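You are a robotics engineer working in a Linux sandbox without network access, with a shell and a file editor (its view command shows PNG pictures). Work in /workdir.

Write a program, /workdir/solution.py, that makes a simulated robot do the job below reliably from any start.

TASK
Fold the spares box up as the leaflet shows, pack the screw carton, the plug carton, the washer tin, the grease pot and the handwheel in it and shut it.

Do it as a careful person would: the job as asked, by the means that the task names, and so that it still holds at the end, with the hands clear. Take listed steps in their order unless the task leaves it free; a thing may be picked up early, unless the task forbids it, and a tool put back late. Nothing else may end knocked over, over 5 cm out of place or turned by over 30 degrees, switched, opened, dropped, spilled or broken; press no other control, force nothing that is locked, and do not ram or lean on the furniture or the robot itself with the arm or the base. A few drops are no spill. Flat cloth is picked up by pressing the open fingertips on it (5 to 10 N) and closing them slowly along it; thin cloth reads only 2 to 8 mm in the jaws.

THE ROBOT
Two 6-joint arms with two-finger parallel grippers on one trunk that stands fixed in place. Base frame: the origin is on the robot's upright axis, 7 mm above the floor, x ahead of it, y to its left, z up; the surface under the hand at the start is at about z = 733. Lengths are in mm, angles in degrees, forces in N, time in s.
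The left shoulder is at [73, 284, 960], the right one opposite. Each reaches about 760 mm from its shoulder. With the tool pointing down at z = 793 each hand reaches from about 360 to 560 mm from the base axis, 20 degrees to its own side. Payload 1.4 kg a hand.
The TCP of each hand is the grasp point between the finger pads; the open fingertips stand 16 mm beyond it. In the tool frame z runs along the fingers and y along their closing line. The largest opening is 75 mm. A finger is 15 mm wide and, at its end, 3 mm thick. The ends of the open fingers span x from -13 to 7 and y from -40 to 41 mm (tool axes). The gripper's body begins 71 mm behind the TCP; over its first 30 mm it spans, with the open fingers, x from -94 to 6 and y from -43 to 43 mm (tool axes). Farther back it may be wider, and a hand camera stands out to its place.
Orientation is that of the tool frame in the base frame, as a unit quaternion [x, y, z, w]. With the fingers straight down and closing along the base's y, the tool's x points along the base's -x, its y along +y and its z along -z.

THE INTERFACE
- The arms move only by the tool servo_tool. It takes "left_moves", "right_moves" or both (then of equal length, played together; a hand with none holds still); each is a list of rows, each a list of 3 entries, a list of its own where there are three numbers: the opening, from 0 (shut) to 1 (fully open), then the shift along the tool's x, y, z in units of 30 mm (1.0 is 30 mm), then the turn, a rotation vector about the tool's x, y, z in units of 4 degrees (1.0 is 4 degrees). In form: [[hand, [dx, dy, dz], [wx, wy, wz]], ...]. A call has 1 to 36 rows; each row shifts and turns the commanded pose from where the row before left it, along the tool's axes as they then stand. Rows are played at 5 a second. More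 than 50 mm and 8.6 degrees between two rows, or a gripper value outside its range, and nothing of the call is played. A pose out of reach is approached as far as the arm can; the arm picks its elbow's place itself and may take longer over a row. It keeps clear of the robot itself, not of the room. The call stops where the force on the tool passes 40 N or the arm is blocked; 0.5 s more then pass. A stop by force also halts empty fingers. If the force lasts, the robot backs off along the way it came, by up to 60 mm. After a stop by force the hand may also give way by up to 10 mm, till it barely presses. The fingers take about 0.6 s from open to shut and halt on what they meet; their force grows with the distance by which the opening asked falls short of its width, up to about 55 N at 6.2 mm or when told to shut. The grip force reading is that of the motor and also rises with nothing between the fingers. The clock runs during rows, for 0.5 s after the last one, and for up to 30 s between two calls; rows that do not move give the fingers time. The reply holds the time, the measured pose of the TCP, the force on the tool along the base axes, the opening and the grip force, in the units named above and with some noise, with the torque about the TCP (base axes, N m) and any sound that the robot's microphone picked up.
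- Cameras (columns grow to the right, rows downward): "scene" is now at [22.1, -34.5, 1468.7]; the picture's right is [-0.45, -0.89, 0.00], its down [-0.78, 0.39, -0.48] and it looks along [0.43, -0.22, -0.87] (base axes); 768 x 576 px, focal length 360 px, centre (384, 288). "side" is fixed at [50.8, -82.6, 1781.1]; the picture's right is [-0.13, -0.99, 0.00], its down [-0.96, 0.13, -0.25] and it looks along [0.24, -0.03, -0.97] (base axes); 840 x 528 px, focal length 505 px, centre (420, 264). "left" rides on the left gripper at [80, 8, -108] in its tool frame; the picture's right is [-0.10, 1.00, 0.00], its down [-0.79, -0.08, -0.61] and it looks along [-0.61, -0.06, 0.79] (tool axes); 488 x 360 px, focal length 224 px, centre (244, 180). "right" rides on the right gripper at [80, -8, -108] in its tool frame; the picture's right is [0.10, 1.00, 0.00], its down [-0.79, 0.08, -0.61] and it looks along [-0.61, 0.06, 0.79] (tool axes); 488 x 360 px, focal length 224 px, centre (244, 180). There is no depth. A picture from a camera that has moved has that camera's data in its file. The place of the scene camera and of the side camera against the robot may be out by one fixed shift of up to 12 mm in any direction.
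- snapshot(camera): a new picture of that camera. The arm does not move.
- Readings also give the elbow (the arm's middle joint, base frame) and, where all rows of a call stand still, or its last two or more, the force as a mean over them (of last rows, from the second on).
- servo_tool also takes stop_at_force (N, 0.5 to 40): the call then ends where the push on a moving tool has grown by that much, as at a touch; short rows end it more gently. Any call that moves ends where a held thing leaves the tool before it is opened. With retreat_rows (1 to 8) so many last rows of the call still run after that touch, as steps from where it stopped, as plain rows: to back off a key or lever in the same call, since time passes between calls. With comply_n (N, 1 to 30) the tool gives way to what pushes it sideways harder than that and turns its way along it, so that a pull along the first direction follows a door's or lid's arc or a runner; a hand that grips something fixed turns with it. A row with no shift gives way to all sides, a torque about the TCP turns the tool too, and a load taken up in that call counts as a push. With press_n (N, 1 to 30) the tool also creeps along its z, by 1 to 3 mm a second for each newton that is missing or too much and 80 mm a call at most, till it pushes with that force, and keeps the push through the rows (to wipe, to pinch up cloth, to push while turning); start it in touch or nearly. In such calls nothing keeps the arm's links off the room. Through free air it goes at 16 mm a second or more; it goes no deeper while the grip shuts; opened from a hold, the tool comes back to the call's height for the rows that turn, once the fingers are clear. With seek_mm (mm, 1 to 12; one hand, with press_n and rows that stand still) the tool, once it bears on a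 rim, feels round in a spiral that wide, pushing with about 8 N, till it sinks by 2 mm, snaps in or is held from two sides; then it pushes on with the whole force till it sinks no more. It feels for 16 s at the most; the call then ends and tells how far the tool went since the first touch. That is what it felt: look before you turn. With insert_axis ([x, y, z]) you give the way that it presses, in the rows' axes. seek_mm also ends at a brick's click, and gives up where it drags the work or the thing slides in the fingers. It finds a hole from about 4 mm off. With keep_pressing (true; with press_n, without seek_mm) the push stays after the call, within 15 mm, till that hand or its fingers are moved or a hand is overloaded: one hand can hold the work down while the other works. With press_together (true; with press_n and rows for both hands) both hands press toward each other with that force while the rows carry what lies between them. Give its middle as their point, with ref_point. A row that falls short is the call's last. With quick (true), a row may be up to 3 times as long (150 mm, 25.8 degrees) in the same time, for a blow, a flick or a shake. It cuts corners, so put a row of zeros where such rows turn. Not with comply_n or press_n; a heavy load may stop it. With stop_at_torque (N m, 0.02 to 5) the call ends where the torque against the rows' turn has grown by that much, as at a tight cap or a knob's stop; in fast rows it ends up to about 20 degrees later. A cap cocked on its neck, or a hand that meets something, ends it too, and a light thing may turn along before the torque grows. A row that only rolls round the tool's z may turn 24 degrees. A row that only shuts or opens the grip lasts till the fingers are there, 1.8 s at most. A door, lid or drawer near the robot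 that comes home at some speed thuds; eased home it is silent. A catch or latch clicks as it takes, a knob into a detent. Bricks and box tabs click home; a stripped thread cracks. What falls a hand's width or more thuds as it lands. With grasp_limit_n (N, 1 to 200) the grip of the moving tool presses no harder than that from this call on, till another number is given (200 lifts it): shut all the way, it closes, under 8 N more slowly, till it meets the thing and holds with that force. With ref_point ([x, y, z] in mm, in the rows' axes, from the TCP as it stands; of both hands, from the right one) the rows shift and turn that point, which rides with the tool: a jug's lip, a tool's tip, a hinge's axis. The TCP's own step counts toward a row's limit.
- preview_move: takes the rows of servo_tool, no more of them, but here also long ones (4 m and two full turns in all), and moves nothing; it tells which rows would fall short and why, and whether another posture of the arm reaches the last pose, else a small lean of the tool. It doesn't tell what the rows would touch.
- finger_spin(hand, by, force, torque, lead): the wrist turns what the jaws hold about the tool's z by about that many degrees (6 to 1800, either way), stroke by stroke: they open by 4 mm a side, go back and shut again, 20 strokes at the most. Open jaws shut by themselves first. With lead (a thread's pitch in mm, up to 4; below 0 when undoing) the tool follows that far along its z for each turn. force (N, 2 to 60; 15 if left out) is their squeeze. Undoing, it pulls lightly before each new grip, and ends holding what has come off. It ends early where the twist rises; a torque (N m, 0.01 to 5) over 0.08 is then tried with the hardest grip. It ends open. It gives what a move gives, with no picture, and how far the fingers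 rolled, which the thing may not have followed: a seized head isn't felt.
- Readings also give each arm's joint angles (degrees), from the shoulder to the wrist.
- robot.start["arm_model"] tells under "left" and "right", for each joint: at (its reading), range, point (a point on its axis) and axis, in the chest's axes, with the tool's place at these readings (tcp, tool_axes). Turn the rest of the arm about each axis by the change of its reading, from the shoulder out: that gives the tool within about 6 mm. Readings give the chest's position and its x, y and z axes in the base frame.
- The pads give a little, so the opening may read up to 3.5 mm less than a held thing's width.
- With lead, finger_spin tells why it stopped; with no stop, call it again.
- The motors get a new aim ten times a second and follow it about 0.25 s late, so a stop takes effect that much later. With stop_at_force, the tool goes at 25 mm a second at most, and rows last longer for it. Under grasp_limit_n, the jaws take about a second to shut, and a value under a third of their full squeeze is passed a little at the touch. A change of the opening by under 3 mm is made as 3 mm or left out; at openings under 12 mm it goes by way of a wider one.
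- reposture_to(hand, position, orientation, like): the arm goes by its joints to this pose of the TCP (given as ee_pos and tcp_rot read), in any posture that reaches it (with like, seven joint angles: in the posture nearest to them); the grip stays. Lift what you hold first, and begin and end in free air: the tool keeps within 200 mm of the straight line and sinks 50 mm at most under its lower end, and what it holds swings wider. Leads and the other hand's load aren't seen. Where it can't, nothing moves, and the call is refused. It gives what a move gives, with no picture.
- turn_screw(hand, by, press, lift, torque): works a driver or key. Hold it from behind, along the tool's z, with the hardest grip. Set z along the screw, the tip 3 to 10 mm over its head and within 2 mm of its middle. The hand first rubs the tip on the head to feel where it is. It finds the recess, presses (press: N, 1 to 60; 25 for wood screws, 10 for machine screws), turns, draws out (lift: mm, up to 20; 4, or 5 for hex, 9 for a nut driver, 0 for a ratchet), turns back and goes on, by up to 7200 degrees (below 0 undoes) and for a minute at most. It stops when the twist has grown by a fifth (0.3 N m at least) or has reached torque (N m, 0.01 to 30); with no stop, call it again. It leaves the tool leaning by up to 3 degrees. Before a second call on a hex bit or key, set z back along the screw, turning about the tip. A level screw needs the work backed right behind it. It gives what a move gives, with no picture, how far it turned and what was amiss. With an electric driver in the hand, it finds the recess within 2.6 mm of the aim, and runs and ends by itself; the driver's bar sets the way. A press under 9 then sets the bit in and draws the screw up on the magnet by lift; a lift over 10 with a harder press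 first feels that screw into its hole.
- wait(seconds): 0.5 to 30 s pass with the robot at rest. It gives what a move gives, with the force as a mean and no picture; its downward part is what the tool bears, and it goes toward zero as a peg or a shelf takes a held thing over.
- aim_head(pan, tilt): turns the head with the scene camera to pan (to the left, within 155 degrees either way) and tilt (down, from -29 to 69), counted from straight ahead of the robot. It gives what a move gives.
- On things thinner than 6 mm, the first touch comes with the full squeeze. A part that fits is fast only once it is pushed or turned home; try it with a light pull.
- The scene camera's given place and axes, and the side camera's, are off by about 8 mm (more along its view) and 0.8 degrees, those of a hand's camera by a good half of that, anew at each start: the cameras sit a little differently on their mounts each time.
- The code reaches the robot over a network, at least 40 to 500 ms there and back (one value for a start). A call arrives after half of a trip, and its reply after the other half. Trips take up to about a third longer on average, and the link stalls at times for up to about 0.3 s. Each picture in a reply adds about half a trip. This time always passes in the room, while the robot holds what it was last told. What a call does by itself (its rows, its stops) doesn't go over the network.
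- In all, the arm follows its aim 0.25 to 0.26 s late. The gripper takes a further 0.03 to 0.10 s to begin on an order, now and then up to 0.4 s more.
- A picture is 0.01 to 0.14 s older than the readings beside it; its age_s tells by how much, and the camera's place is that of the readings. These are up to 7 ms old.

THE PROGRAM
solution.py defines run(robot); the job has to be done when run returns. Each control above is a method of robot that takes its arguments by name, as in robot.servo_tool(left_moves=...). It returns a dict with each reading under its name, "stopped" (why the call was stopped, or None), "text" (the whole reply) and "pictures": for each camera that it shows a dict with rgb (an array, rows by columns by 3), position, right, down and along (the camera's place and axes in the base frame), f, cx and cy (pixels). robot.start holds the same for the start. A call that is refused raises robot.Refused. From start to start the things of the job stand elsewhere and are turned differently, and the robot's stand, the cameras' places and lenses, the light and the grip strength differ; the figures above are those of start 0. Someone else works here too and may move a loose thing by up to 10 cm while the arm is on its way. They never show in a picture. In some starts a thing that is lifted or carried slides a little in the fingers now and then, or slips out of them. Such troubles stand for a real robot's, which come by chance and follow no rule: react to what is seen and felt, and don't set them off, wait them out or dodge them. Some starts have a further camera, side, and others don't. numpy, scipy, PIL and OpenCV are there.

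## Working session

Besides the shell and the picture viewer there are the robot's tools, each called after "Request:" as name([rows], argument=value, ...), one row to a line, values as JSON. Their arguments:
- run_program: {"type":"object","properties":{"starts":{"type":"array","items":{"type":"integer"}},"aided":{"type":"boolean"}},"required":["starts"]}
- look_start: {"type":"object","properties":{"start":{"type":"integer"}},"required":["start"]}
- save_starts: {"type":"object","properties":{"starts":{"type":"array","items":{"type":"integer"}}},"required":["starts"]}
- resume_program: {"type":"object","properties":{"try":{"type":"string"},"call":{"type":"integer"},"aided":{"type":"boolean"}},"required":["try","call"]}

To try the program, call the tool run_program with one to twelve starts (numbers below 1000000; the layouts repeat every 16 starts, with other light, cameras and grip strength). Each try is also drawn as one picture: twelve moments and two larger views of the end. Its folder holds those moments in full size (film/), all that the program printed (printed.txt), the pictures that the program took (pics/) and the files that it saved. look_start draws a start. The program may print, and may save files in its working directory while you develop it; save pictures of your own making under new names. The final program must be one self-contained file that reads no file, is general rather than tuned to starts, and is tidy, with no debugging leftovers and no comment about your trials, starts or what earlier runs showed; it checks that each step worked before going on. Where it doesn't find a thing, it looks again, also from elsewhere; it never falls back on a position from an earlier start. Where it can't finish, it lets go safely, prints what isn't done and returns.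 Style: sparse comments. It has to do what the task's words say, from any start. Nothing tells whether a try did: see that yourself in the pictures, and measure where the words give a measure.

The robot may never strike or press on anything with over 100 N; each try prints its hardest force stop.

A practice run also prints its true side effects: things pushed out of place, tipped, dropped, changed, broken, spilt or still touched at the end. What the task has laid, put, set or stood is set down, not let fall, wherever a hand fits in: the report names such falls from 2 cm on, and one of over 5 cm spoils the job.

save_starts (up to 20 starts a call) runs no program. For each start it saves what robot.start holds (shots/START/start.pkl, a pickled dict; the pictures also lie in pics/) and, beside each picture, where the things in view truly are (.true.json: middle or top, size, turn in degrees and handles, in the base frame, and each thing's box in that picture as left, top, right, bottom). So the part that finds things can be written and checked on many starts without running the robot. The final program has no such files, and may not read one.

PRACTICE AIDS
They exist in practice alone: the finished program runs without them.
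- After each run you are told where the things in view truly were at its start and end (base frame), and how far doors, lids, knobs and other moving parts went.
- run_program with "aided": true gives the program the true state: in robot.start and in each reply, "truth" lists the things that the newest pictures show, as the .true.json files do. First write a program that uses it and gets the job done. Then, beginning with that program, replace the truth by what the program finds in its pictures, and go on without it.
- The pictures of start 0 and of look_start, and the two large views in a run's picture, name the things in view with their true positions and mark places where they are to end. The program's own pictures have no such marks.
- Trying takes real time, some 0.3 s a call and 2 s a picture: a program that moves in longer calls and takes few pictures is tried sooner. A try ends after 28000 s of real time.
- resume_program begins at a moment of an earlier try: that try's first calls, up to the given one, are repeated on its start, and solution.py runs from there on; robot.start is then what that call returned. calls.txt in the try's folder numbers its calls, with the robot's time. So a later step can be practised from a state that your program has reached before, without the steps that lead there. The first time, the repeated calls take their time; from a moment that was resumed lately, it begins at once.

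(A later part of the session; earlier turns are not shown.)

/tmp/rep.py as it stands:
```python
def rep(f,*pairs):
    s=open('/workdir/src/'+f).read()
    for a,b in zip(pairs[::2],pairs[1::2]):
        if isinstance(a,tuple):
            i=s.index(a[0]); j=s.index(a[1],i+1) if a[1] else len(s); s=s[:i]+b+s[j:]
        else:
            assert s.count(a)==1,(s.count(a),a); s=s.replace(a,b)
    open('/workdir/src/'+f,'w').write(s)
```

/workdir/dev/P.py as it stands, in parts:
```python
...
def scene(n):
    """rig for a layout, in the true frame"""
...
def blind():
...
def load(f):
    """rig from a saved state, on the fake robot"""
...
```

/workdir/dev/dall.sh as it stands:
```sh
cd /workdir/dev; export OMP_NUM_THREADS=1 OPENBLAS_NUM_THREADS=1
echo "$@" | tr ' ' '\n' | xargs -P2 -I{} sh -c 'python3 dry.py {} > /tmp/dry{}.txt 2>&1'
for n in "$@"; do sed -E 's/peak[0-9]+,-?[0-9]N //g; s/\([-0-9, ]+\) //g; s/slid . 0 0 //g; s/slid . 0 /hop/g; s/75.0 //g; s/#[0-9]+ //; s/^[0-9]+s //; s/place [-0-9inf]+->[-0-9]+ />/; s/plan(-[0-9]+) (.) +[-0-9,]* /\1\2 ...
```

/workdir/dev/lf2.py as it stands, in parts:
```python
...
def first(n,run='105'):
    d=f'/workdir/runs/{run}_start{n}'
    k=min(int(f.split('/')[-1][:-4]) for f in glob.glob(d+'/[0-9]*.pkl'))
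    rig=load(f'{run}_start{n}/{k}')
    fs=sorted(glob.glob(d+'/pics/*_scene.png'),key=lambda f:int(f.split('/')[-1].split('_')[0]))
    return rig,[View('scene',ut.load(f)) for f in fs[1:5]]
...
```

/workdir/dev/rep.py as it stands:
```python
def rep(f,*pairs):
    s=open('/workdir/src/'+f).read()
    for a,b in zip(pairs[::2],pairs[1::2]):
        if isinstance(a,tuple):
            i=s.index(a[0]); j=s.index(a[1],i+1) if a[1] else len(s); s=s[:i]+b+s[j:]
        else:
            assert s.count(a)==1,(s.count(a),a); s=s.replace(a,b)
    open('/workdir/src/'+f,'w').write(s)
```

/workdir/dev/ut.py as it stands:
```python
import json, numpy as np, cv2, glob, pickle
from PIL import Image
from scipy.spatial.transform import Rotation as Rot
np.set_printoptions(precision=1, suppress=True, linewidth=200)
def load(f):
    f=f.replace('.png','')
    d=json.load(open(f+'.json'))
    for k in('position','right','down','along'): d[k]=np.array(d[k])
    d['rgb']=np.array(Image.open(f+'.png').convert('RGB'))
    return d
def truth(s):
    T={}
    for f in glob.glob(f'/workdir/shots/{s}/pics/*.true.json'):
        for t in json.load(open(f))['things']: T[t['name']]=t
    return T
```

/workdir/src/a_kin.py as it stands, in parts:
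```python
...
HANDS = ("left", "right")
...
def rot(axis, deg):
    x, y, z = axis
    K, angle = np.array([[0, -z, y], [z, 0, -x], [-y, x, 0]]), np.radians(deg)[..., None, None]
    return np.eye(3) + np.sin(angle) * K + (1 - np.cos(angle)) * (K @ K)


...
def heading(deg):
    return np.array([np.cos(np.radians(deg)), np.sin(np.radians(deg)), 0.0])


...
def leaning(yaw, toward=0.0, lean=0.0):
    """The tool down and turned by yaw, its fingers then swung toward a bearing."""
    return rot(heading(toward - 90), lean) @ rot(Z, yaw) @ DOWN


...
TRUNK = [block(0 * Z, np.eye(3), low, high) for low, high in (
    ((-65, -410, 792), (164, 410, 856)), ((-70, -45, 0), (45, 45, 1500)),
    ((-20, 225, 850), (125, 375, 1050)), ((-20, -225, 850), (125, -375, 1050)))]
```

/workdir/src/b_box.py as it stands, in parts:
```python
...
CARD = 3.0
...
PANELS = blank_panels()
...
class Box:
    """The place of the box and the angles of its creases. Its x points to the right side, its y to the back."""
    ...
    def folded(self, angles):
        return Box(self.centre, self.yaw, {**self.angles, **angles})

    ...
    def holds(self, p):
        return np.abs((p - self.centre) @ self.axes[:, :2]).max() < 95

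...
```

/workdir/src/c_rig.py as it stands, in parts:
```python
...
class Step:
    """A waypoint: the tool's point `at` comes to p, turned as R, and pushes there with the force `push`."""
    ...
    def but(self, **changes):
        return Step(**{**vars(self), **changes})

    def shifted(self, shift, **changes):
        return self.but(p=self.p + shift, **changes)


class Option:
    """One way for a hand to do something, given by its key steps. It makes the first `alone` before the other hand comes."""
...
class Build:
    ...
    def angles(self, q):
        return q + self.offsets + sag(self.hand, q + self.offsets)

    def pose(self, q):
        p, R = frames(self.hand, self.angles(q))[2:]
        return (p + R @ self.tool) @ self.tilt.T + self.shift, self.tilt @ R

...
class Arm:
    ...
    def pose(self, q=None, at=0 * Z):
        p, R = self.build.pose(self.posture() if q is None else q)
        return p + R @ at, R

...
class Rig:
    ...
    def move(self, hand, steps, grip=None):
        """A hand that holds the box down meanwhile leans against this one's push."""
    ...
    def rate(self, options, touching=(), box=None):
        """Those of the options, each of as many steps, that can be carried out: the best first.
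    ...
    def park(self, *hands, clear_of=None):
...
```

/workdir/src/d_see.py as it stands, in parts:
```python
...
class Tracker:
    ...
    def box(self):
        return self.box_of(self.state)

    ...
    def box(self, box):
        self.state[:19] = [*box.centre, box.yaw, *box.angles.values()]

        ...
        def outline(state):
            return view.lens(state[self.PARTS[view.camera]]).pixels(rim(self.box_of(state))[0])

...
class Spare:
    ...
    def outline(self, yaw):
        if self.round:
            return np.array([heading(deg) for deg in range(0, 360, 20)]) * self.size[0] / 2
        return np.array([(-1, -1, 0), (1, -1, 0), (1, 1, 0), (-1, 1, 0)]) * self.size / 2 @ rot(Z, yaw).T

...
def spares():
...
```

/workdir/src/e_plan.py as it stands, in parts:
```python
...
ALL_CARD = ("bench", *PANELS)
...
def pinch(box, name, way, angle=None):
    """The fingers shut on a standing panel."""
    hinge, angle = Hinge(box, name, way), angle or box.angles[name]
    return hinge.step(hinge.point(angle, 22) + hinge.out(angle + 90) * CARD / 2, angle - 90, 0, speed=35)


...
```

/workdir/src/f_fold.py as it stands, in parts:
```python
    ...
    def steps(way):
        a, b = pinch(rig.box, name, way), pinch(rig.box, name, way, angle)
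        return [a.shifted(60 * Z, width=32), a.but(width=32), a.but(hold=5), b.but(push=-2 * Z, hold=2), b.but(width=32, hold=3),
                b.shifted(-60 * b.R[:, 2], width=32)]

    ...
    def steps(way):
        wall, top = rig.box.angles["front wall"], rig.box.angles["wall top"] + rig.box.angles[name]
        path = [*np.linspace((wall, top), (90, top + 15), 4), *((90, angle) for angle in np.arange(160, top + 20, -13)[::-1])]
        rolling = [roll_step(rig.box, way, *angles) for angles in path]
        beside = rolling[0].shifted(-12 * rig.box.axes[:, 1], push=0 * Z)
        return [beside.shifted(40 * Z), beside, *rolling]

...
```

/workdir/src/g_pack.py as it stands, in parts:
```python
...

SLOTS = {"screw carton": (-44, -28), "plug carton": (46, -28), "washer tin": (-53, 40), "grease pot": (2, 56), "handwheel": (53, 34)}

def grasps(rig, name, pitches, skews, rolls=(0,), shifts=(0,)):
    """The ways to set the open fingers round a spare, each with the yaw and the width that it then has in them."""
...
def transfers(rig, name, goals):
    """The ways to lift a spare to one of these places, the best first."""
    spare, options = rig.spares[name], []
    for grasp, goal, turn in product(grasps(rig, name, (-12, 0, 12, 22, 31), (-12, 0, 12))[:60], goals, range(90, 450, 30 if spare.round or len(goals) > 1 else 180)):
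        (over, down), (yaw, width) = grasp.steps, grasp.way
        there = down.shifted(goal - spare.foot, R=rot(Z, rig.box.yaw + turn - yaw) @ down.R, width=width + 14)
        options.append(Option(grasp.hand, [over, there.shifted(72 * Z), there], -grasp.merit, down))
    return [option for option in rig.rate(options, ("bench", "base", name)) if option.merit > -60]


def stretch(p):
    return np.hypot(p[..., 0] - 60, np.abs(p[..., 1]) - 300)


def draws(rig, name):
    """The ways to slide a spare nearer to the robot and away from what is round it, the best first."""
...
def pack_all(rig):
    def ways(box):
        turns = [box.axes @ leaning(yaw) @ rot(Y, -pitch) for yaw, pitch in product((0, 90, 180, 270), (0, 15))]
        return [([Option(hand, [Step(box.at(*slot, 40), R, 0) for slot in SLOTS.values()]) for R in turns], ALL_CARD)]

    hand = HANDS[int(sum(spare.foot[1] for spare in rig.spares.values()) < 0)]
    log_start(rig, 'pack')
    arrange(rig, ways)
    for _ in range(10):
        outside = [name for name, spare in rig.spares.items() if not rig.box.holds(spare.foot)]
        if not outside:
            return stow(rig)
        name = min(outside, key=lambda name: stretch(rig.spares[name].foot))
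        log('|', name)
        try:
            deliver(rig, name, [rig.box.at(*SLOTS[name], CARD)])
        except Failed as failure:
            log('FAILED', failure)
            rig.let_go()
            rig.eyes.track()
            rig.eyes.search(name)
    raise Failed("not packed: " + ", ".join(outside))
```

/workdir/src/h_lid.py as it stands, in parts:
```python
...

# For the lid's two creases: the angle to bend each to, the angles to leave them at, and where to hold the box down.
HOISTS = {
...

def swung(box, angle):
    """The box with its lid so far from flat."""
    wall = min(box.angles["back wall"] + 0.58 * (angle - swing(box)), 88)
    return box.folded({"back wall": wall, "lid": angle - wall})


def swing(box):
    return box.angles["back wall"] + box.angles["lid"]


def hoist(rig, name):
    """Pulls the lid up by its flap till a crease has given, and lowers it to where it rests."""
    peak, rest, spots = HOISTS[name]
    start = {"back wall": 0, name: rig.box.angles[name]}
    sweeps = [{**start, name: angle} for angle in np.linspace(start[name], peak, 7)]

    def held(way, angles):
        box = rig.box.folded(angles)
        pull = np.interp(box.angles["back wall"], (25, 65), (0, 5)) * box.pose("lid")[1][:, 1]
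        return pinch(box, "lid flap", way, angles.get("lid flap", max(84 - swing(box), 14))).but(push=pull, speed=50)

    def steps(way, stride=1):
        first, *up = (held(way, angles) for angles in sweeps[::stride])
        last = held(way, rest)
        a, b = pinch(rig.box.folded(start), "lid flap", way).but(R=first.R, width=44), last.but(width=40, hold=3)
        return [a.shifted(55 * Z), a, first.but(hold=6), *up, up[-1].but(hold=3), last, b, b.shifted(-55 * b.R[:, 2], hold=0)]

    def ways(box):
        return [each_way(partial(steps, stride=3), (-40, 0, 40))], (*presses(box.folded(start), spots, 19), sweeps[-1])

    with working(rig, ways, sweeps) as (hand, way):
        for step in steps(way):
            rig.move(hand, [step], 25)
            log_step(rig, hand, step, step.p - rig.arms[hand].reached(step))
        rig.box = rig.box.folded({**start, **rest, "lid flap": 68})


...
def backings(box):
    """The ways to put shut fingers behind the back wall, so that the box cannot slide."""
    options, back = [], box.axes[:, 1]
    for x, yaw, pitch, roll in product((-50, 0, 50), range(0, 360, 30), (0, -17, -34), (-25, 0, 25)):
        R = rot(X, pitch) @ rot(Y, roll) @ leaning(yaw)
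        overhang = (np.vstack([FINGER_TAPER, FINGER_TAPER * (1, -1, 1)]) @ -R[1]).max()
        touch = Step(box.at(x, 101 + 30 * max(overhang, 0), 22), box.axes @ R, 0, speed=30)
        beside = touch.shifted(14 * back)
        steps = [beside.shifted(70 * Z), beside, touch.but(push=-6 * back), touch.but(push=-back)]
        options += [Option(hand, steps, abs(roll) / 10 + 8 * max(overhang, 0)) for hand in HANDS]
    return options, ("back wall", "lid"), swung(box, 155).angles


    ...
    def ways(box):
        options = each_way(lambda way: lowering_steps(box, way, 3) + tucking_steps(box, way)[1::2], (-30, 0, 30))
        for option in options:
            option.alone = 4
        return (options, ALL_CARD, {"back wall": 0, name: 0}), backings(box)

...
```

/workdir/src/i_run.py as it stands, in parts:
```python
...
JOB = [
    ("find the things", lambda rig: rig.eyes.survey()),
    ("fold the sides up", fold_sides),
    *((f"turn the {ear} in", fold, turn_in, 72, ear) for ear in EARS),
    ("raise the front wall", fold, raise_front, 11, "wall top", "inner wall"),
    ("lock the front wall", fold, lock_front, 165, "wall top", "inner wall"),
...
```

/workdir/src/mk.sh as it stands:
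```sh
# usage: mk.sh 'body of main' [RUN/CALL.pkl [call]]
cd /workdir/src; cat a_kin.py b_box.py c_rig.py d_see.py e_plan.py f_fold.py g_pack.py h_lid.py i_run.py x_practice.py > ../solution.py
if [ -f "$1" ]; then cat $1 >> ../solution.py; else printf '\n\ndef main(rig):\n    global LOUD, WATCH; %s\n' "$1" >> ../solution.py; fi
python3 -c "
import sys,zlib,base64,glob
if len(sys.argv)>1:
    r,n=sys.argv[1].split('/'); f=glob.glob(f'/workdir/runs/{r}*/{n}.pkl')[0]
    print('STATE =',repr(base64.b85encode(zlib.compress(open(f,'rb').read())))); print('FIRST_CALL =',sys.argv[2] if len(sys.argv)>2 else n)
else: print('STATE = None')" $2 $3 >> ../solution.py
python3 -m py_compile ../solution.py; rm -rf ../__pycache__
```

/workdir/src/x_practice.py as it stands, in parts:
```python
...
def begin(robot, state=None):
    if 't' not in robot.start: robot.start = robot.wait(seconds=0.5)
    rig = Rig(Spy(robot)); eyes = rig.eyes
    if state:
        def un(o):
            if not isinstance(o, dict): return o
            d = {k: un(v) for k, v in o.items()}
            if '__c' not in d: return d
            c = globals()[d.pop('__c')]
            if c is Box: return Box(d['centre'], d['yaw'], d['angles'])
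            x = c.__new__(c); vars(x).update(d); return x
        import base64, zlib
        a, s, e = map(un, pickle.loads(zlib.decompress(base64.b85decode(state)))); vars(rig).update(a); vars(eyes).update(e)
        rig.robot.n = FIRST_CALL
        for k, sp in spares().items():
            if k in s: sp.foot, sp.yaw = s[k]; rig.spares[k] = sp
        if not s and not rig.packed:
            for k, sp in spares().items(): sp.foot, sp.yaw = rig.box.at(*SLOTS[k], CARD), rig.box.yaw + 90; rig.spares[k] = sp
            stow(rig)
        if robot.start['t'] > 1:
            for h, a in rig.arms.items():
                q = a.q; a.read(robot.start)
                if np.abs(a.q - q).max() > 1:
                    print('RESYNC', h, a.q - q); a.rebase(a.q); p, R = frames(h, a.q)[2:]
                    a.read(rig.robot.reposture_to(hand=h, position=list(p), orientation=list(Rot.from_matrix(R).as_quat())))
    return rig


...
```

```bash
cd /workdir/dev; sleep 420; cat /tmp/dall.txt | cut -c1-420; grep -o '<[a-z]*@[0-9]*>' ../runs/105_start{1,2,3,6,7,10,11}/log.txt | grep -E '<(bw|l)@' | awk -F: '!s[$1]++' | tr '\n' ' '
```

```text
 == 0 wall 686 yaw -2  rs >350,-10,-4 -47r  ls >360,-80,36 -27r  lfe -18r  rfe >360,-40,-4 -27r  lbe >380,60,-14 -25l  rbe -41l  wt -15r  wt -19r -4l -4r -19r 74.9 74.9 74.9 74.9 74.9 74.9 74.9 74.9 74.9 74.9 74.9 74.9 74.9 74.9 74.9 74.9  p -5r | carton -52 | pot -34 | carton -25 | tin -31 | handwheel -15  lf >420,-80,26 -44l  rlw >420,-180,16 -40l  llw >340,-80,-24 -31l  l -11l  bw -12l  bw >340,-160,6 -8r lag  nea

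 == 1 wall 656 yaw 40  ls -30r  rs >320,140,70 -40l  lfe -20r  rfe >340,160,40 -24l  lbe >420,-100,10 aside carton -18 aside carton -23 -36l  rbe >420,-100,20 -50l  wt >340,60,20 aside carton -25 -17r  wt -21r -4l -5l -21r 74.9 74.9 74.9 74.9 74.9 74.9 74.9 74.9 74.9 74.9 74.9 74.9 74.9 74.9 74.9 74.9  p -1r | pot -22 | carton -43 | carton -45 | tin draw -31 | handwheel draw -14  lf >580,20,60 -38l  rlw >580,0,70 -19

 == 2 wall 709 yaw 6  ls -15r  rs -41l  lfe -19r  rfe >320,180,-1 -27r  lbe >400,160,-1 -29l  rbe >320,200,19 -29l  wt -20r  wt -26r -4l -16l -26r  p >300,100,-11 -3r | pot -17 | carton -24 | carton -25 | tin -38 | handwheel -13  lf >440,-80,29 -42l  rlw >480,-120,39 -35l  llw >580,-180,49 -26r  l -7l  bw >360,-20,9 hop72 -16l  bw >320,-80,9 -22r lag  near  END end calls 409 time 946.0 

 == 3 wall 684 yaw 40  rs >330,140,67 -20l  ls >360,180,47 -35r  lfe -18r  rfe -33l  lbe >420,160,57 -42r  rbe -36l  wt >360,200,37 -21r  wt -19r -5l -4l -19r  p >300,120,67 -4r | carton -25 | carton draw -34 | pot -28 | handwheel -16 | tin draw draw draw draw draw CANNOT PACK  lf >560,-100,47 -41l  rlw -26l  llw >540,-20,37 -33r  l -9l  bw >480,60,27 -17l  bw >480,0,47 -11r lag  near  END end calls 406 time 909.0 

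 == 4 wall 612 yaw 48  rs -37l  ls >340,160,60 -32r  lfe -19r  rfe >340,120,50 aside carton -32 -23l  lbe >420,80,50 aside carton -16 -45r  rbe -42l  wt -32r  wt -26r -6l -4l -26r  p >380,0,30 -0r | carton -27 | handwheel -10 | carton -59 | pot -21 | tin draw -37  lf >540,-160,40 -43l  rlw -30l  llw >560,-60,40 -36r  l -6l  bw >380,0,20 -20l  bw >420,-60,20 -13r lag  near  END end calls 403 time 889.2 

 == 5 wall 722 yaw 44  rs -17l  ls -42r  lfe >340,160,70 -21r  rfe -20l  lbe >400,140,60 -48r  rbe -35l  wt >320,200,60 -31r  wt -37l -4l -5l -37l  p >420,20,50 aside handwheel -8 -1r | handwheel -17 | pot -19 | carton draw draw draw draw draw CANNOT PACK | tin -51 | carton draw draw -38  lf >500,-40,50 -41l  rlw -30l  llw >580,-140,20 -45r  l -10l  bw >440,0,0 -11l  bw >520,-60,40 -11r lag  near  END end calls 403 t

 == 6 wall 615 yaw 46  rs -22l  ls >380,80,61 -28r  lfe -19r  rfe >360,100,41 -28l  lbe >420,80,51 -41r  rbe -43l  wt -32r  wt -39r -10l -4l -39r  p >400,-20,51 -0r | carton -26 | carton -24 | tin -44 | pot -31 | handwheel draw -14  lf >540,-80,41 -40l  rlw >560,-80,81 -19l  llw >580,-180,41 -26r  l -7l  bw >360,-20,11 -20l  bw >420,20,41 -14r lag  near  END end calls 410 time 915.4 

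 == 7 wall 663 yaw 47  ls -28r  rs >340,120,52 -35l  lfe -19r  rfe -23l  lbe >440,140,82 aside carton -23 aside tin -25 -36r  rbe -30l  wt >420,140,52 -32r  wt >380,60,32 -24r -4l -4l -24r 74.9 74.9 74.9 74.9 74.9 74.9 74.9 74.9 74.9 74.9 74.9 74.9 74.9 74.9 74.9 74.9  p -13r | tin -25 | carton -31 | carton -34 | handwheel -29 | pot draw -21  lf >560,-140,42 -39l  rlw -31l  llw >580,-40,42 -33r  l -10l  bw >480,0,22 

 == 8 wall 625 yaw 50  ls >390,80,49 aside carton -16 aside tin -19 aside pot -29 -14r  rs >340,100,69 -36l  lfe -20r  rfe -19l  lbe >420,120,69 -44r  rbe -33l  wt >360,80,39 -22r  wt -21r -4l -4l -21r 75.2 75.2 75.2 75.2 75.2 75.2 75.2 75.2 75.2 75.2 75.2 75.2 75.2 75.2 75.2 75.2  p -37r | tin -24 | carton -25 | pot -25 | carton draw -39 | handwheel draw -12  lf >580,-140,39 -37l  rlw -36l  llw -28r  l -7l  bw >400,

 == 9 wall 590 yaw 46  ls >360,50,56 aside carton -16 aside carton draw -22 -13r  rs >340,40,36 -47l  lfe -19r  rfe -28l  lbe >480,40,66 aside carton -32 -38r  rbe -34l  wt >380,60,56 -32r  wt -23r -5l -4l -23r  p -1r | tin -24 | carton -57 | carton -30 | pot -21 | handwheel draw -14  lf >540,-140,36 -42l  rlw >580,-80,66 -20l  llw -29r  l -8l  bw >360,-40,16 -27l  bw >400,-100,26 -9r lag  near  END end calls 397 tim

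 == 10 wall 584 yaw 46  ls >330,100,45 -24r  rs >340,60,45 aside tin -21 -48l  lfe -19r  rfe -28l  lbe >460,40,65 aside tin -19 aside handwheel -11 -42r  rbe -31l  wt >360,80,45 -26r  wt -19r -5l -5l -19r 74.9 74.9 74.9 74.9 74.9 74.9 74.9 74.9 74.9 74.9 74.9 74.9 74.9 74.9 74.9 74.9  p -7r | handwheel -10 | tin -22 | pot draw -20 | carton draw draw -30 | carton draw -30  lf >480,-140,45 -40l  rlw -40l  llw >580,20,9

 == 11 wall 580 yaw 44  rs -29l  ls >380,60,58 -29r  lfe -20r  rfe >340,60,38 -27l  lbe >400,40,58 -52r  rbe -35l  wt >340,-20,28 -21r  wt -21r -4l -5l -21r  p -1r | handwheel -10 | pot -20 | tin -46 | carton draw -24 | carton draw -29  lf >540,-240,38 -35l  rlw -31l  llw >560,-140,38 -32r  l -7l  bw >340,-60,8 -21l  bw >380,-100,28 -9r lag  near  END end calls 407 time 888.4 

 == 12 wall 600 yaw 40  rs -29l  ls >380,60,54 -31r  lfe -20r  rfe >340,60,34 -27l  lbe >420,40,44 -40r  rbe >340,-20,44 -37l  wt -24r  wt -20r -4l -5l -20r  p -1r | carton -25 | tin -31 | pot -24 | handwheel draw -11 | carton draw -47  lf >580,-200,44 -35l  rlw -35l  llw -25r  l -7l  bw >340,0,14 hop80 -20l  bw >420,0,44 -12r lag  near  END end calls 407 time 887.8 

 == 13 wall 584 yaw 51  ls -26r  rs >340,40,45 aside carton -18 -38l  lfe -18r  rfe -26l  lbe >420,80,55 aside handwheel draw -16 -45r  rbe >380,80,55 -35l  wt -33r  wt -23r -5l -4l -23r  p >380,-20,55 -0r | carton draw CANNOT PACK | handwheel -10 | carton draw -24 | tin -47 | pot draw -21  lf >540,-80,45 -40l  rlw >560,-100,55 -22l  llw >560,0,75 -34r  l -10l  bw >400,-20,25 -41l  bw -14r lag  near  END end calls 40

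 == 14 wall 652 yaw 40  rs -38l  ls >420,100,50 -34r  lfe -18r  rfe >320,120,30 -23l  lbe >420,100,40 -42r  rbe >340,20,50 -35l  wt -37r  wt -23r -4l -5l -23r  p -1r | pot -16 | carton draw -25 | tin -35 | carton draw -57 | handwheel draw -14  lf >540,-60,40 -40l  rlw >560,-60,80 -18l  llw >580,-180,40 -26r  l -7l  bw >400,-80,0 -16l  bw >420,-60,30 -9r lag  near  END end calls 405 time 918.2 

 == 15 wall 615 yaw 48  rs -33l  ls >340,160,59 -33r  lfe -19r  rfe >320,100,69 -33l  lbe >460,60,49 aside carton draw -16 aside tin -16 -38r  rbe >460,20,49 -26l  wt -29r  wt >360,40,49 -18r -4l -5l -18r 74.9 74.9 74.9 74.9 74.9 74.9 74.9 74.9 74.9 74.9 74.9 74.9 74.9 74.9 74.9 74.9  p -1r | tin -22 | carton -24 | pot -33 | handwheel draw -14 | carton draw -35  lf >540,-100,39 -41l  rlw >560,-120,59 -19l  llw >580,-

../runs/105_start1/log.txt:<bw@1008> ../runs/105_start2/log.txt:<bw@1151> ../runs/105_start3/log.txt:<bw@1108> ../runs/105_start6/log.txt:<bw@1213> ../runs/105_start7/log.txt:<bw@1141> ../runs/105_start10/log.txt:<bw@1089> ../runs/105_start11/log.txt:<bw@1057> 
```

```bash
cd /workdir/dev; mkdir -p st; cat >> P.py <<'E'
def keep(rig,n,k): pickle.dump((rig.box.centre,rig.box.yaw,rig.box.angles,{a:(s.foot,s.yaw) for a,s in rig.spares.items()},rig.packed),open(f'/workdir/dev/st/{n}_{k}.pkl','wb'))
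def at(n,k):
    rig=scene(n); c,y,a,S,rig.packed=pickle.load(open(f'/workdir/dev/st/{n}_{k}.pkl','rb')); rig.box=Box(c,y,a)
    rig.spares={name:s for name,s in rig.spares.items() if name in S}
    for name,s in rig.spares.items(): s.foot,s.yaw=S[name]
    rig.park(*HANDS); return rig
E
cat > dry.py <<'E'
import P,sys
P.blind()
a,b=int(P.os.environ.get("FROM",0)),int(P.os.environ.get("TO",14))
for n in map(int,sys.argv[1:]):
    rig=P.at(n,a) if a else P.scene(n); print(f'== {n}',end='')
    try:
        for k in range(a,b): P.keep(rig,n,k); _,f,*args=P.JOB[k+1]; f(rig,*args)
        P.keep(rig,n,b)
    except P.Failed as e: print('ERR',e)
E
sed -i 's/s\/75.0 \/\/g/s\/7[45]\\.[0-9] \/\/g/' dall.sh
TO=8 sh dall.sh 3 5 13 7 | sed 's/.* p /p /'; (TO=12 sh dall.sh 0 1 2 4 6 8 9 10 11 12 14 15 > /tmp/dall.txt 2>&1; FROM=8 TO=12 sh dall.sh 3 5 13 7 >> /tmp/dall.txt 2>&1 ) > /dev/null 2>&1 &
```

```text
p >300,120,67 -4r | carton -25 | carton draw -34 | pot -28 | handwheel -16 | tin draw draw draw draw draw CANNOT PACK 

p >420,20,50 aside handwheel -8 -1r | handwheel -17 | pot -19 | carton draw draw draw draw draw CANNOT PACK | tin -51 | carton draw draw -38 

p >380,-20,55 -0r | carton draw CANNOT PACK | handwheel -10 | carton draw -24 | tin -47 | pot draw -21 

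p -13r | tin -25 | carton -31 | carton -34 | handwheel -29 | pot draw -21 
```

```bash
cd /workdir/dev; python3 - <<'E'
import P
from P import *
P.blind(); P.LOUD=False
old=P.deliver
def dl(rig,name,goals):
    sp=rig.spares[name]; f0,y0=sp.foot,sp.yaw; tr=[]
    for i in range(6):
        t=transfers(rig,name,goals)
        g=grasps(rig,name,(-12,0,12,22,31),(-12,0,12))
        tr.append((sp.foot[:2].round().tolist(),round(float(stretch(sp.foot))),''.join(o.hand[0] for o in g[:60]).count('l'),len(g),round(float(g[0].merit)) if g else None))
        if t: break
        d=draws(rig,name)
        if not d: break
        sp.foot=sp.foot+d[0].steps[2].p-d[0].way.p
    if not t:
        print(name,'goal',goals[0],tr)
        for h in HANDS:
            o=rig.rate([Option(h,[Step(goals[0],leaning(y)@rot(Y,-p),58)]) for y in range(0,360,15) for p in (0,12,22)],("bench","base",name)); print(h,len(o),o and o[0].merit)
    sp.foot,sp.yaw=f0,y0; old(rig,name,goals)
P.deliver=dl
for n in (3,5,13):
    rig=P.at(n,7); print('==',n); P.pack_all(rig)
E
```

```text
== 3
washer tin goal [242.5  86.8 746. ] [([692.0, -66.0], 674, 0, 0, None), ([572.0, -66.0], 563, 0, 13, -18), ([456.0, -97.0], 445, 4, 85, -16), ([476.0, -132.0], 449, 4, 75, -16), ([436.0, -62.0], 445, 13, 101, -16), ([456.0, -97.0], 445, 4, 85, -16)]
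left 1 -26.552955084623115
right 1 -27.922460396209548
== 5
plug carton goal [471.   37.2 750. ] [([627.0, -152.0], 586, 0, 3, -23), ([558.0, -112.0], 532, 0, 13, -15), ([578.0, -147.0], 540, 0, 12, -16), ([549.0, -118.0], 522, 0, 13, -15), ([549.0, -78.0], 537, 0, 12, -19), ([539.0, -117.0], 513, 0, 19, -16)]
left 35 -5.49386386464469
right 21 -5.434819662719293
== 13
screw carton goal [377.7 -72.1 741. ] [([505.0, -205.0], 455, 0, 0, None)]
left 37 -4.397338638141883
right 40 -4.479629942791348
```

```bash
cd /workdir/dev; cat >> P.py <<'E'
def plot(rigs,out='/workdir/v/a.png',k=0.55):
    ims=[]
    for rig in rigs:
        im=np.full((int(750*k),int(1000*k),3),255,np.uint8); px=lambda p:np.int32(np.c_[(450-p[:,1])*k,(850-p[:,0])*k])
        for m,A,h in rig.bench+rig.walls[2:]+TRUNK: cv2.polylines(im,[px(m+(np.array([(-1,-1,-1),(1,-1,-1),(1,1,-1),(-1,1,-1)])*h)@A.T)],True,(0,128,0))
        for n in PANELS: cv2.polylines(im,[px(rig.box.outline(n))],True,(0,90,160))
        for n,s in rig.spares.items(): cv2.polylines(im,[px(s.foot+s.outline(s.yaw))],True,(200,0,0)); cv2.putText(im,n[0],tuple(map(int,px(s.foot[None])[0]+(-4,4))),0,0.4,(0,0,0))
        ims.append(im)
    ims+=[ims[0]*0]*(-len(ims)%min(3,len(ims))); cv2.imwrite(out,np.vstack([np.hstack(ims[i:i+3]) for i in range(0,len(ims),3)]))
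E
python3 - <<'E'
import P
from P import *
P.blind(); P.LOUD=False
class Stop(Exception): pass
old=P.deliver
def dl(rig,name,goals):
    if rig.box.holds(goals[0]): raise Stop
    old(rig,name,goals)
P.deliver=dl; R=[]
for n in (3,5,13):
    rig=P.at(n,7); R.append(rig)
    with suppress(Stop): P.pack_all(rig)
P.plot(R)
E
```

```text
(no output)
```

View /workdir/v/a.png

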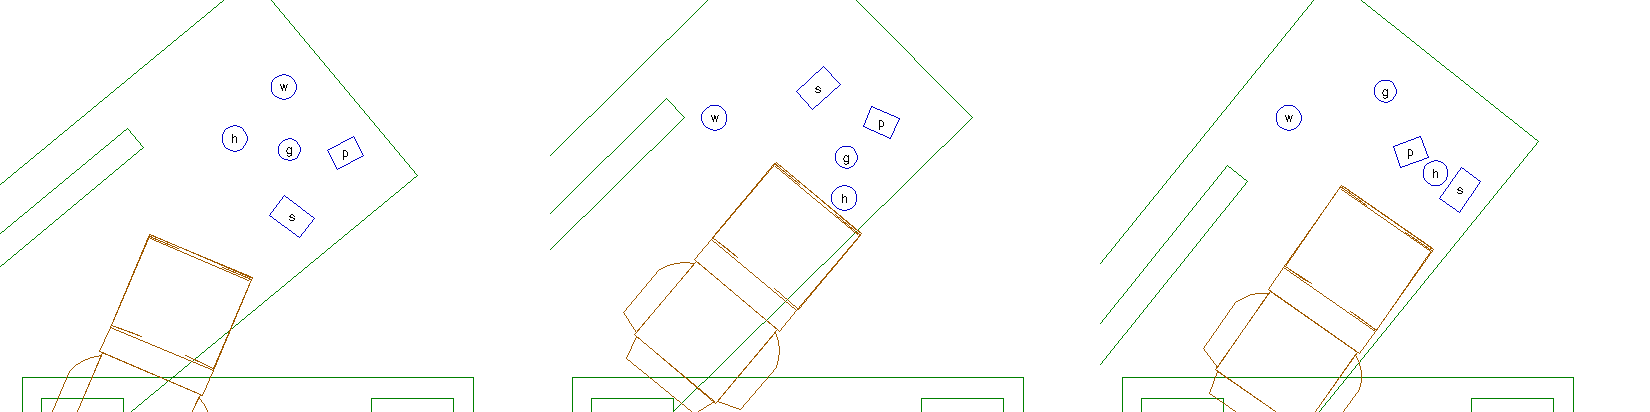

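```bash
cd /workdir/dev; sleep 200; pgrep -f dry.py | wc -l; python3 - <<'E'
from rep import rep
rep('g_pack.py',
('SLOTS = {','\n'),'''CARTON_SLOTS = [(-41, -28), (41, -28)]
ROUND_SLOTS = [(-55, 38), (0, 58), (55, 38)]''',
'range(90, 450, 30 if spare.round or len(goals) > 1 else 180)','range(0, 360, 30)',
'''        options.append(Option(grasp.hand, [over, there.shifted(72 * Z), there], -grasp.merit, down))''',
'''        askew = 0 if spare.round else 10 * abs(heading(turn)[1])
        options.append(Option(grasp.hand, [over, there.shifted(72 * Z), there], askew - grasp.merit, down))''',
'option.merit > -60','option.merit > -65',
('        turns = [box.axes @ leaning(yaw)','    log_start'),'''        turns = [box.axes @ leaning(yaw) @ rot(Y, -pitch) for yaw, pitch in product((0, 180), (0, 15))]
        return [([Option(hand, [Step(box.at(*slot, 15), R, 50) for slot in CARTON_SLOTS + ROUND_SLOTS], 10) for R in turns], ALL_CARD)]

    def free(slot):
        return all(np.linalg.norm(spare.foot - slot) > 30 for spare in rig.spares.values())

    hand, tried = HANDS[int(sum(spare.foot[1] for spare in rig.spares.values()) < 0)], []
''',
'''        name = min(outside, key=lambda name: stretch(rig.spares[name].foot))
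''','''        name = min(outside, key=lambda name: (tried.count(name), stretch(rig.spares[name].foot)))
        slots = [rig.box.at(*slot, CARD) for slot in (ROUND_SLOTS if rig.spares[name].round else CARTON_SLOTS)]
        tried.append(name)
''',
'[rig.box.at(*SLOTS[name], CARD)]','list(filter(free, slots)) or slots',
'for _ in range(10):','for _ in range(12):')
rep('x_practice.py','for k, sp in spares().items(): sp.foot, sp.yaw = rig.box.at(*SLOTS[k], CARD), rig.box.yaw + 90','for (k, sp), sl in zip(spares().items(), CARTON_SLOTS + ROUND_SLOTS): sp.foot, sp.yaw = rig.box.at(*sl, CARD), rig.box.yaw')
E
while pgrep -f dry.py >/dev/null; do sleep 5; done; ls st | grep -c _12
```

```text
5
Still running in the background as job /tmp/bash_jobs.1000/755b59ff7f45 (pid 17110).
```

```bash
cd /workdir/dev; cat /tmp/bash_jobs.1000/755b59ff7f45/std*; cp -r st st0; sed -i 's/max(84 - swing(box), 14)/max(84 - swing(box), 30)/' ../src/h_lid.py; FROM=12 TO=13 sh dall.sh $(seq 0 15) | tr -d '\n'; echo;  FROM=7 TO=8 sh dall.sh $(seq 0 15) | grep .
```

```text
5
16
== 0 bw -19l == 1 bw place -150->-inf None   bw place -150->-inf None   bw place -150->-inf None   bw place -150->-inf None   bw place -150->-inf None   bw place -150->-inf None   bw place -150->-inf None  ERR the lid could not be folded: the hands cannot get at the box == 2 bw >320,0,-1 hop170 -18l == 3 bw >340,100,7 -20l == 4 bw >340,0,10 -40l == 5 bw >420,20,0 -17l == 6 bw >300,0,1 hop87 -24l == 7 bw >340,80,12 -35l == 8 bw >320,40,9 -30l == 9 bw place -150->-inf None   bw place -150->-inf None   bw place -150->-inf None   bw place -150->-inf None   bw place -150->-inf None   bw place -150->-inf None   bw place -150->-inf None  ERR the lid could not be folded: the hands cannot get at the box == 10 bw place -150->-inf None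   bw place -150->-inf None   bw place -150->-inf None   bw place -150->-inf None   bw place -150->-inf None   bw place -150->-inf None   bw place -150->-inf None  ERR the lid could not be folded: the hands cannot get at the box == 11 bw place -109->-inf None   bw place -109->-inf None   bw place -109->-inf None   bw place -109->-inf None   bw place -110->-inf None   bw place -110->-inf None   bw place -110->-inf None  ERR the lid could not be folded: the hands cannot get at the box == 12 bw place -110->-inf None   bw place -110->-inf None   bw place -111->-inf None   bw place -111->-inf None   bw place -112->-inf None   bw place -112->-inf None   bw >300,-20,4 hop87 -53l == 13 bw place -150->-inf None   bw place -150->-inf None   bw place -150->-inf None   bw place -150->-inf None   bw place -150->-inf None   bw place -150->-inf None   bw place -150->-inf None  ERR the lid could not be folded: the hands cannot get at the box == 14 bw >320,0,0 -21l == 15 bw place -150->-inf None   bw place -150->-inf None   bw place -150->-inf None   bw place -150->-inf None   bw place -150->-inf None   bw place -150->-inf None   bw place -150->-inf None  ERR the lid could not be folded: the hands cannot get at the box 
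== 0 p >420,-20,6 -27r | carton -31 | pot -28 | carton -26 | tin -31 | handwheel -15 
== 1 p >340,60,60 -27r | pot -22 | carton -40 | carton -37 | tin -61 | handwheel draw -16 
== 2 p >340,100,69 -27r | pot -17 | carton -24 | carton -27 | tin -32 | handwheel -15 
== 3 p >360,80,67 -27r | carton -37 | carton -46 | pot -20 | handwheel -17 | tin draw -32 
== 4 p >360,0,50 -27r | carton -27 | handwheel -10 | carton -34 | pot -37 | tin draw -38 
== 5 p >380,60,50 -27r | handwheel -9 | pot -25 | carton -38 | tin -44 | carton draw draw -27 
== 6 p >360,0,51 -27r | carton -27 | carton -24 | tin -28 | pot -39 | handwheel draw -16 
== 7 p -33r | tin -22 | carton -33 | carton -29 | handwheel -29 | pot draw -25 
== 8 p >380,60,49 -27r | tin -19 | carton -27 | pot -29 | carton -41 | handwheel draw -10 
== 9 p -27r | tin -19 | carton -39 | carton -28 | pot -24 | handwheel draw -16 
== 10 p -27r | handwheel -9 | tin -30 | pot draw -26 | carton draw -51 | carton draw -30 
== 11 p -33r | handwheel -9 | pot -23 | tin draw -34 | carton -37 | carton draw -31 
== 12 p -33r | carton -26 | tin -20 | pot -21 | handwheel draw -12 | carton draw -34 
== 13 p >380,40,55 -27r | carton draw CANNOT PACK | handwheel -9 | carton -29 | tin -51 | pot draw -33 
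== 14 p -31r | pot -17 | carton draw -26 | tin -32 | carton draw -48 | handwheel draw -16 
== 15 p -27r | tin -19 | carton -24 | pot -37 | handwheel draw -15 | carton draw -38 
```

```bash
cd /workdir/dev; python3 - <<'E'
from rep import rep
rep('h_lid.py',
('# For the lid','def swung'),'''# For the lid's two creases: the angle to bend each to, the angles to go through after that, and where to hold the box down.
# Raising the back wall straightens the flap, which is therefore folded once more.
LID = ("back wall", "lid", "lid flap")
HOISTS = {
    "lid": (50, [(0, 12, 80)], [(x, 118) for x in (-60, -25, 0, 25, 60)]),
    "back wall": (75, [(25, 20, 55), (0, 3, 118), (27, 20, 62)], [(0, -10), (0, 10), (-60, 10), (60, 10), (-25, 74), (33, 74)]),
}


''',
('    peak, rest, spots = HOISTS','    def ways(box)'),'''    peak, after, spots = HOISTS[name]
    start, after = {"back wall": 0, name: rig.box.angles[name]}, [dict(zip(LID, angles)) for angles in after]
    sweeps = [{**start, name: angle} for angle in np.linspace(start[name], peak, 7)]

    def held(way, angles):
        box = rig.box.folded(angles)
        pull = np.interp(box.angles["back wall"], (27, 65), (0, 5)) * box.pose("lid")[1][:, 1]
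        return pinch(box, "lid flap", way, angles.get("lid flap", max(84 - swing(box), 2))).but(push=pull, speed=50)

    def steps(way, stride=1):
        first, *up = (held(way, angles) for angles in sweeps[::stride])
        down = [held(way, angles).but(hold=2) for angles in after]
        a, b = pinch(rig.box.folded(start), "lid flap", way).but(R=first.R, width=44), down[-1].but(width=40, hold=3)
        return [a.shifted(55 * Z), a, first.but(hold=6), *up, up[-1].but(hold=3), *down, b, b.shifted(-55 * b.R[:, 2], hold=0)]

''',
'rig.move(hand, [step], 25)','rig.move(hand, [step], 40)',
'{**start, **rest, "lid flap": 68}','{**after[-1], "lid flap": 66}')
E
FROM=12 TO=14 sh dall.sh $(seq 0 15) | tr -d '\n' | sed 's/lag  near//g'; cd ../src; sh mk.sh "LOUD=True; WATCH=('back wall','lid','lid flap'); job(rig,12)" 112_start9/1061
```

```text
== 0 bw -11l  bw >340,-160,6 -9r  == 1 bw >480,80,40 -19l  bw >480,20,60 -16r  == 2 bw >460,-140,9 -20l  bw -13r  == 3 bw >480,40,27 -12l  bw >420,-40,27 -12r  == 4 bw >480,40,40 -19l  bw >480,-60,40 -10r  == 5 bw >480,-40,10 -13l  bw >460,-20,50 -13r  == 6 bw >440,-80,11 -13l  bw >440,-100,51 -11r  == 7 bw >480,40,32 -13l  bw >460,-60,32 -10r  == 8 bw >460,-80,9 -14l  bw >460,-100,49 -13r  == 9 bw >420,-40,26 -23l  bw -12r  == 10 bw >520,-60,145 -22r  bw >460,20,145 -13l  == 11 bw >380,-120,8 -17l  bw -12r  == 12 bw >360,-120,-6 -15l  bw >400,-60,24 -12r  == 13 bw >460,0,35 -22l  bw -13r  == 14 bw >480,-100,20 -22l  bw -13r  == 15 bw >460,40,39 -19l  bw >460,-60,39 -10r  
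```

Request:
resume_program(try="112_start9", call=1061, aided=true)

```text
start 9: the program ran to its end; ended at 3456 s after 458 calls; force stops 0; side effects: none; picture: runs/117_start9/film.png
truly, at the start (base frame, mm): spares box middle [314.0, 112.0, 751.0], turned 56.0 degrees; screw carton middle [476.0, -77.0, 760.0], turned -45.0 degrees; spares box inside top [313.0, 113.0, 752.0], turned 56.0 degrees; plug carton middle [588.0, 38.0, 760.0], turned 115.0 degrees; washer tin middle [436.0, -188.0, 759.0], turned -20.0 degrees; grease pot middle [583.0, -168.0, 761.0], turned 114.0 degrees; handwheel middle [724.0, -55.0, 761.0], turned -165.0 degrees; spares box back wall middle [218.0, 178.0, 751.0], turned to -0.0 degrees (shut 90.0, open 0.0); spares box front wall middle [410.0, 46.0, 751.0], turned to -0.0 degrees (shut 90.0, open 0.0); spares box left front ear middle [340.0, -58.0, 751.0], turned to -0.0 degrees (shut 90.0, open 0.0); spares box right side middle [385.0, 216.0, 751.0], turned to 0.0 degrees (shut 90.0, open 0.0); spares box left side middle [243.0, 8.0, 751.0], turned to 0.0 degrees (shut 90.0, open 0.0); spares box wall top middle [433.0, 30.0, 751.0], turned to -0.0 degrees (shut 90.0, open 0.0); spares box right back ear middle [290.0, 281.0, 751.0], turned to 0.0 degrees (shut 90.0, open 0.0); leaflet middle [423.0, 349.0, 896.0], turned -44.0 degrees; spares box right front ear middle [482.0, 150.0, 751.0], turned to -0.0 degrees (shut 90.0, open 0.0)
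truly, at the end (base frame, mm): spares box middle [465.0, -43.0, 751.0], turned 25.0 degrees; screw carton middle [430.0, -88.0, 763.0], turned 114.0 degrees; spares box inside top [464.0, -41.0, 752.0], turned 25.0 degrees; plug carton middle [510.0, -39.0, 763.0], turned -62.0 degrees; washer tin middle [398.0, -30.0, 762.0], turned 65.0 degrees; grease pot middle [437.0, 12.0, 764.0], turned -157.0 degrees; handwheel middle [494.0, 22.0, 764.0], turned 103.0 degrees; spares box lid flap middle [333.0, 239.0, 824.0], turned to 57.2 degrees (shut 90.0, open 0.0); leaflet middle [428.0, 354.0, 896.0], turned -44.0 degrees; spares box left lid wing middle [284.0, 116.0, 799.0], turned to 91.9 degrees (shut 90.0, open 0.0); spares box lid middle [370.0, 159.0, 780.0], turned to 11.7 degrees (shut 90.0, open 0.0); spares box right lid wing middle [457.0, 198.0, 799.0], turned to 94.8 degrees (shut 90.0, open 0.0); spares box left side middle [373.0, -86.0, 775.0], turned to 88.7 degrees (shut 90.0, open 0.0); spares box wall top middle [503.0, -123.0, 800.0], turned to 80.6 degrees (shut 90.0, open 0.0); spares box back wall middle [416.0, 62.0, 753.0], turned to 4.9 degrees (shut 90.0, open 0.0); spares box front wall middle [504.0, -126.0, 775.0], turned to 89.5 degrees (shut 90.0, open 0.0)
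truly, parts that move: spares box back wall turns from 90 (shut) to 0 (open) degrees: -0 at the start, -0 to 69 on the way, 4.9 at the end; spares box front wall turns from 90 (shut) to 0 (open) degrees: -0 at the start, -0 to 89.5 on the way, 89.5 at the end; spares box left front ear turns from 90 (shut) to 0 (open) degrees: -0 at the start, -0 to 89.9 on the way, 89.6 at the end; spares box right side turns from 90 (shut) to 0 (open) degrees: 0 at the start, 0 to 90.1 on the way, 88.7 at the end; spares box left side turns from 90 (shut) to 0 (open) degrees: 0 at the start, 0 to 88.7 on the way, 88.7 at the end; spares box wall top turns from 90 (shut) to 0 (open) degrees: -0 at the start, -0 to 80.6 on the way, 80.6 at the end; spares box right back ear turns from 90 (shut) to 0 (open) degrees: 0 at the start, 0 to 82.3 on the way, 82.3 at the end; spares box right front ear turns from 90 (shut) to 0 (open) degrees: -0 at the start, -0 to 89.6 on the way, 89.6 at the end
0] g 6/9/8,12/8/8,58/58/59  g 6/10/8,12/7/8,58/58/60  => [-6. -1.] 0 bw6/8 l12/8 
931s <bw@1393> plan-24 l (0, -1, -30) -0,-10 
 [5.5, None, 58.1] off [ 3. -1.  2.] P [0. 0. 0.] [465.0, -43.0] 
 [5.5, 11.6, 58.1] off [5. 0. 2.] P [0. 0. 0.] [465.0, -43.0] 
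 [5.3, 12.1, 66.7] off [ 4. -1.  3.] P [0. 0. 0.] [465.0, -43.0] 
 [15.5, 14.3, 53.9] off [ 4. -0.  1.] P [0. 0. 0.] [465.0, -43.0] 
 [None, 16.6, 43.0] off [ 5. -0.  3.] P [0. 0. 0.] [465.0, -43.0] 
 [33.7, 19.3, 31.3] off [4. 0. 4.] P [-0.  1.  1.] [465.0, -43.0] 
 [44.5, 19.1, 20.9] off [ 4. -2.  6.] P [-0.  2.  3.] [465.0, -43.0] 
 [55.1, 19.2, 10.7] off [ 4. -3.  6.] P [0. 1. 5.] [465.0, -43.0] 
 [65.5, 19.5, 2.3] off [ 5. -5.  7.] P [0. 1. 5.] [465.0, -43.0] 
 [65.5, 19.5, 2.3] off [ 5. -5.  7.] P [0. 1. 5.] [465.0, -43.0] 
 [28.3, 18.0, 53.4] off [ 4.  1. -2.] P [0. 0. 0.] [465.0, -43.0] 
 [None, 4.1, 117.0] off [ 4. -2. -2.] P [0. 0. 0.] [465.0, -43.0] 
 [27.0, 20.8, 61.7] off [ 4. -1.  1.] P [0. 0. 0.] [465.0, -43.0] 
 [5.1, None, 57.8] off [ 4. -1.  0.] P [0. 0. 0.] [465.0, -43.0] 
 [5.1, None, 57.8] off [ 3. -1. -0.] P [0. 0. 0.] [465.0, -43.0] g 5/8/8,12/7/8,58/59/59  g 5/4/5,12/12/12,58/57/58  => [-6. -1.] 0 bw5/5 l12/12 
1104s <bw@1457> plan-23 l (0, -1, -30) 0,-10 
 [5.1, None, 57.8] off [ 3.  1. -0.] P [0. 0. 0.] [465.0, -43.0] 
 [5.1, 11.6, 57.8] off [ 5. -0.  1.] P [0. 0. 0.] [465.0, -43.0] 
 [5.0, 12.0, 66.7] off [ 5. -1.  3.] P [0. 0. 0.] [465.0, -43.0] 
 [16.0, 13.9, 53.7] off [6. 1. 1.] P [0. 0. 0.] [465.0, -43.0] 
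 [25.5, 16.5, 41.2] off [6. 1. 2.] P [0. 0. 0.] [465.0, -43.0] 
 [35.3, 18.5, 30.0] off [5. 0. 5.] P [0. 1. 1.] [465.0, -43.0] 
 [46.9, 18.5, 19.3] off [5. 0. 5.] P [0. 1. 3.] [465.0, -43.0] 
 [57.7, 18.5, 9.1] off [ 5. -3.  7.] P [-0.  1.  5.] [465.0, -43.0] 
 [69.0, 18.5, 3.0] off [ 6. -4.  7.] P [-0.  0.  5.] [465.0, -43.0] 
 [69.0, 18.5, 3.0] off [ 6. -4.  7.] P [-0.  0.  5.] [465.0, -43.0] 
 [28.5, 17.3, 54.2] off [6. 1. 0.] P [0. 0. 0.] [465.0, -43.0] 
 [None, 4.4, 116.6] off [ 5. -2. -1.] P [0. 0. 0.] [465.0, -43.0] 
 [28.0, 20.0, 60.8] off [ 5. -1.  2.] P [0. 0. 0.] [465.0, -43.0] 
 [4.9, None, 57.2] off [ 6. -1.  1.] P [0. 0. 0.] [465.0, -43.0] 
 [4.9, None, 57.2] off [ 5. -0. -2.] P [0. 0. 0.] [465.0, -43.0] g 5/8/8,12/8/9,57/57/58  g 5/8/7,12/8/9,57/57/59  => [-6. -1.] 0 bw5/7 l12/9 <err@1519> ERR Failed('the lid could not be folded: it springs back') ['job:2146', 'fold:1727'] ERR Failed('the lid could not be folded: it springs back') ['job:2146', 'fold:1727']
```

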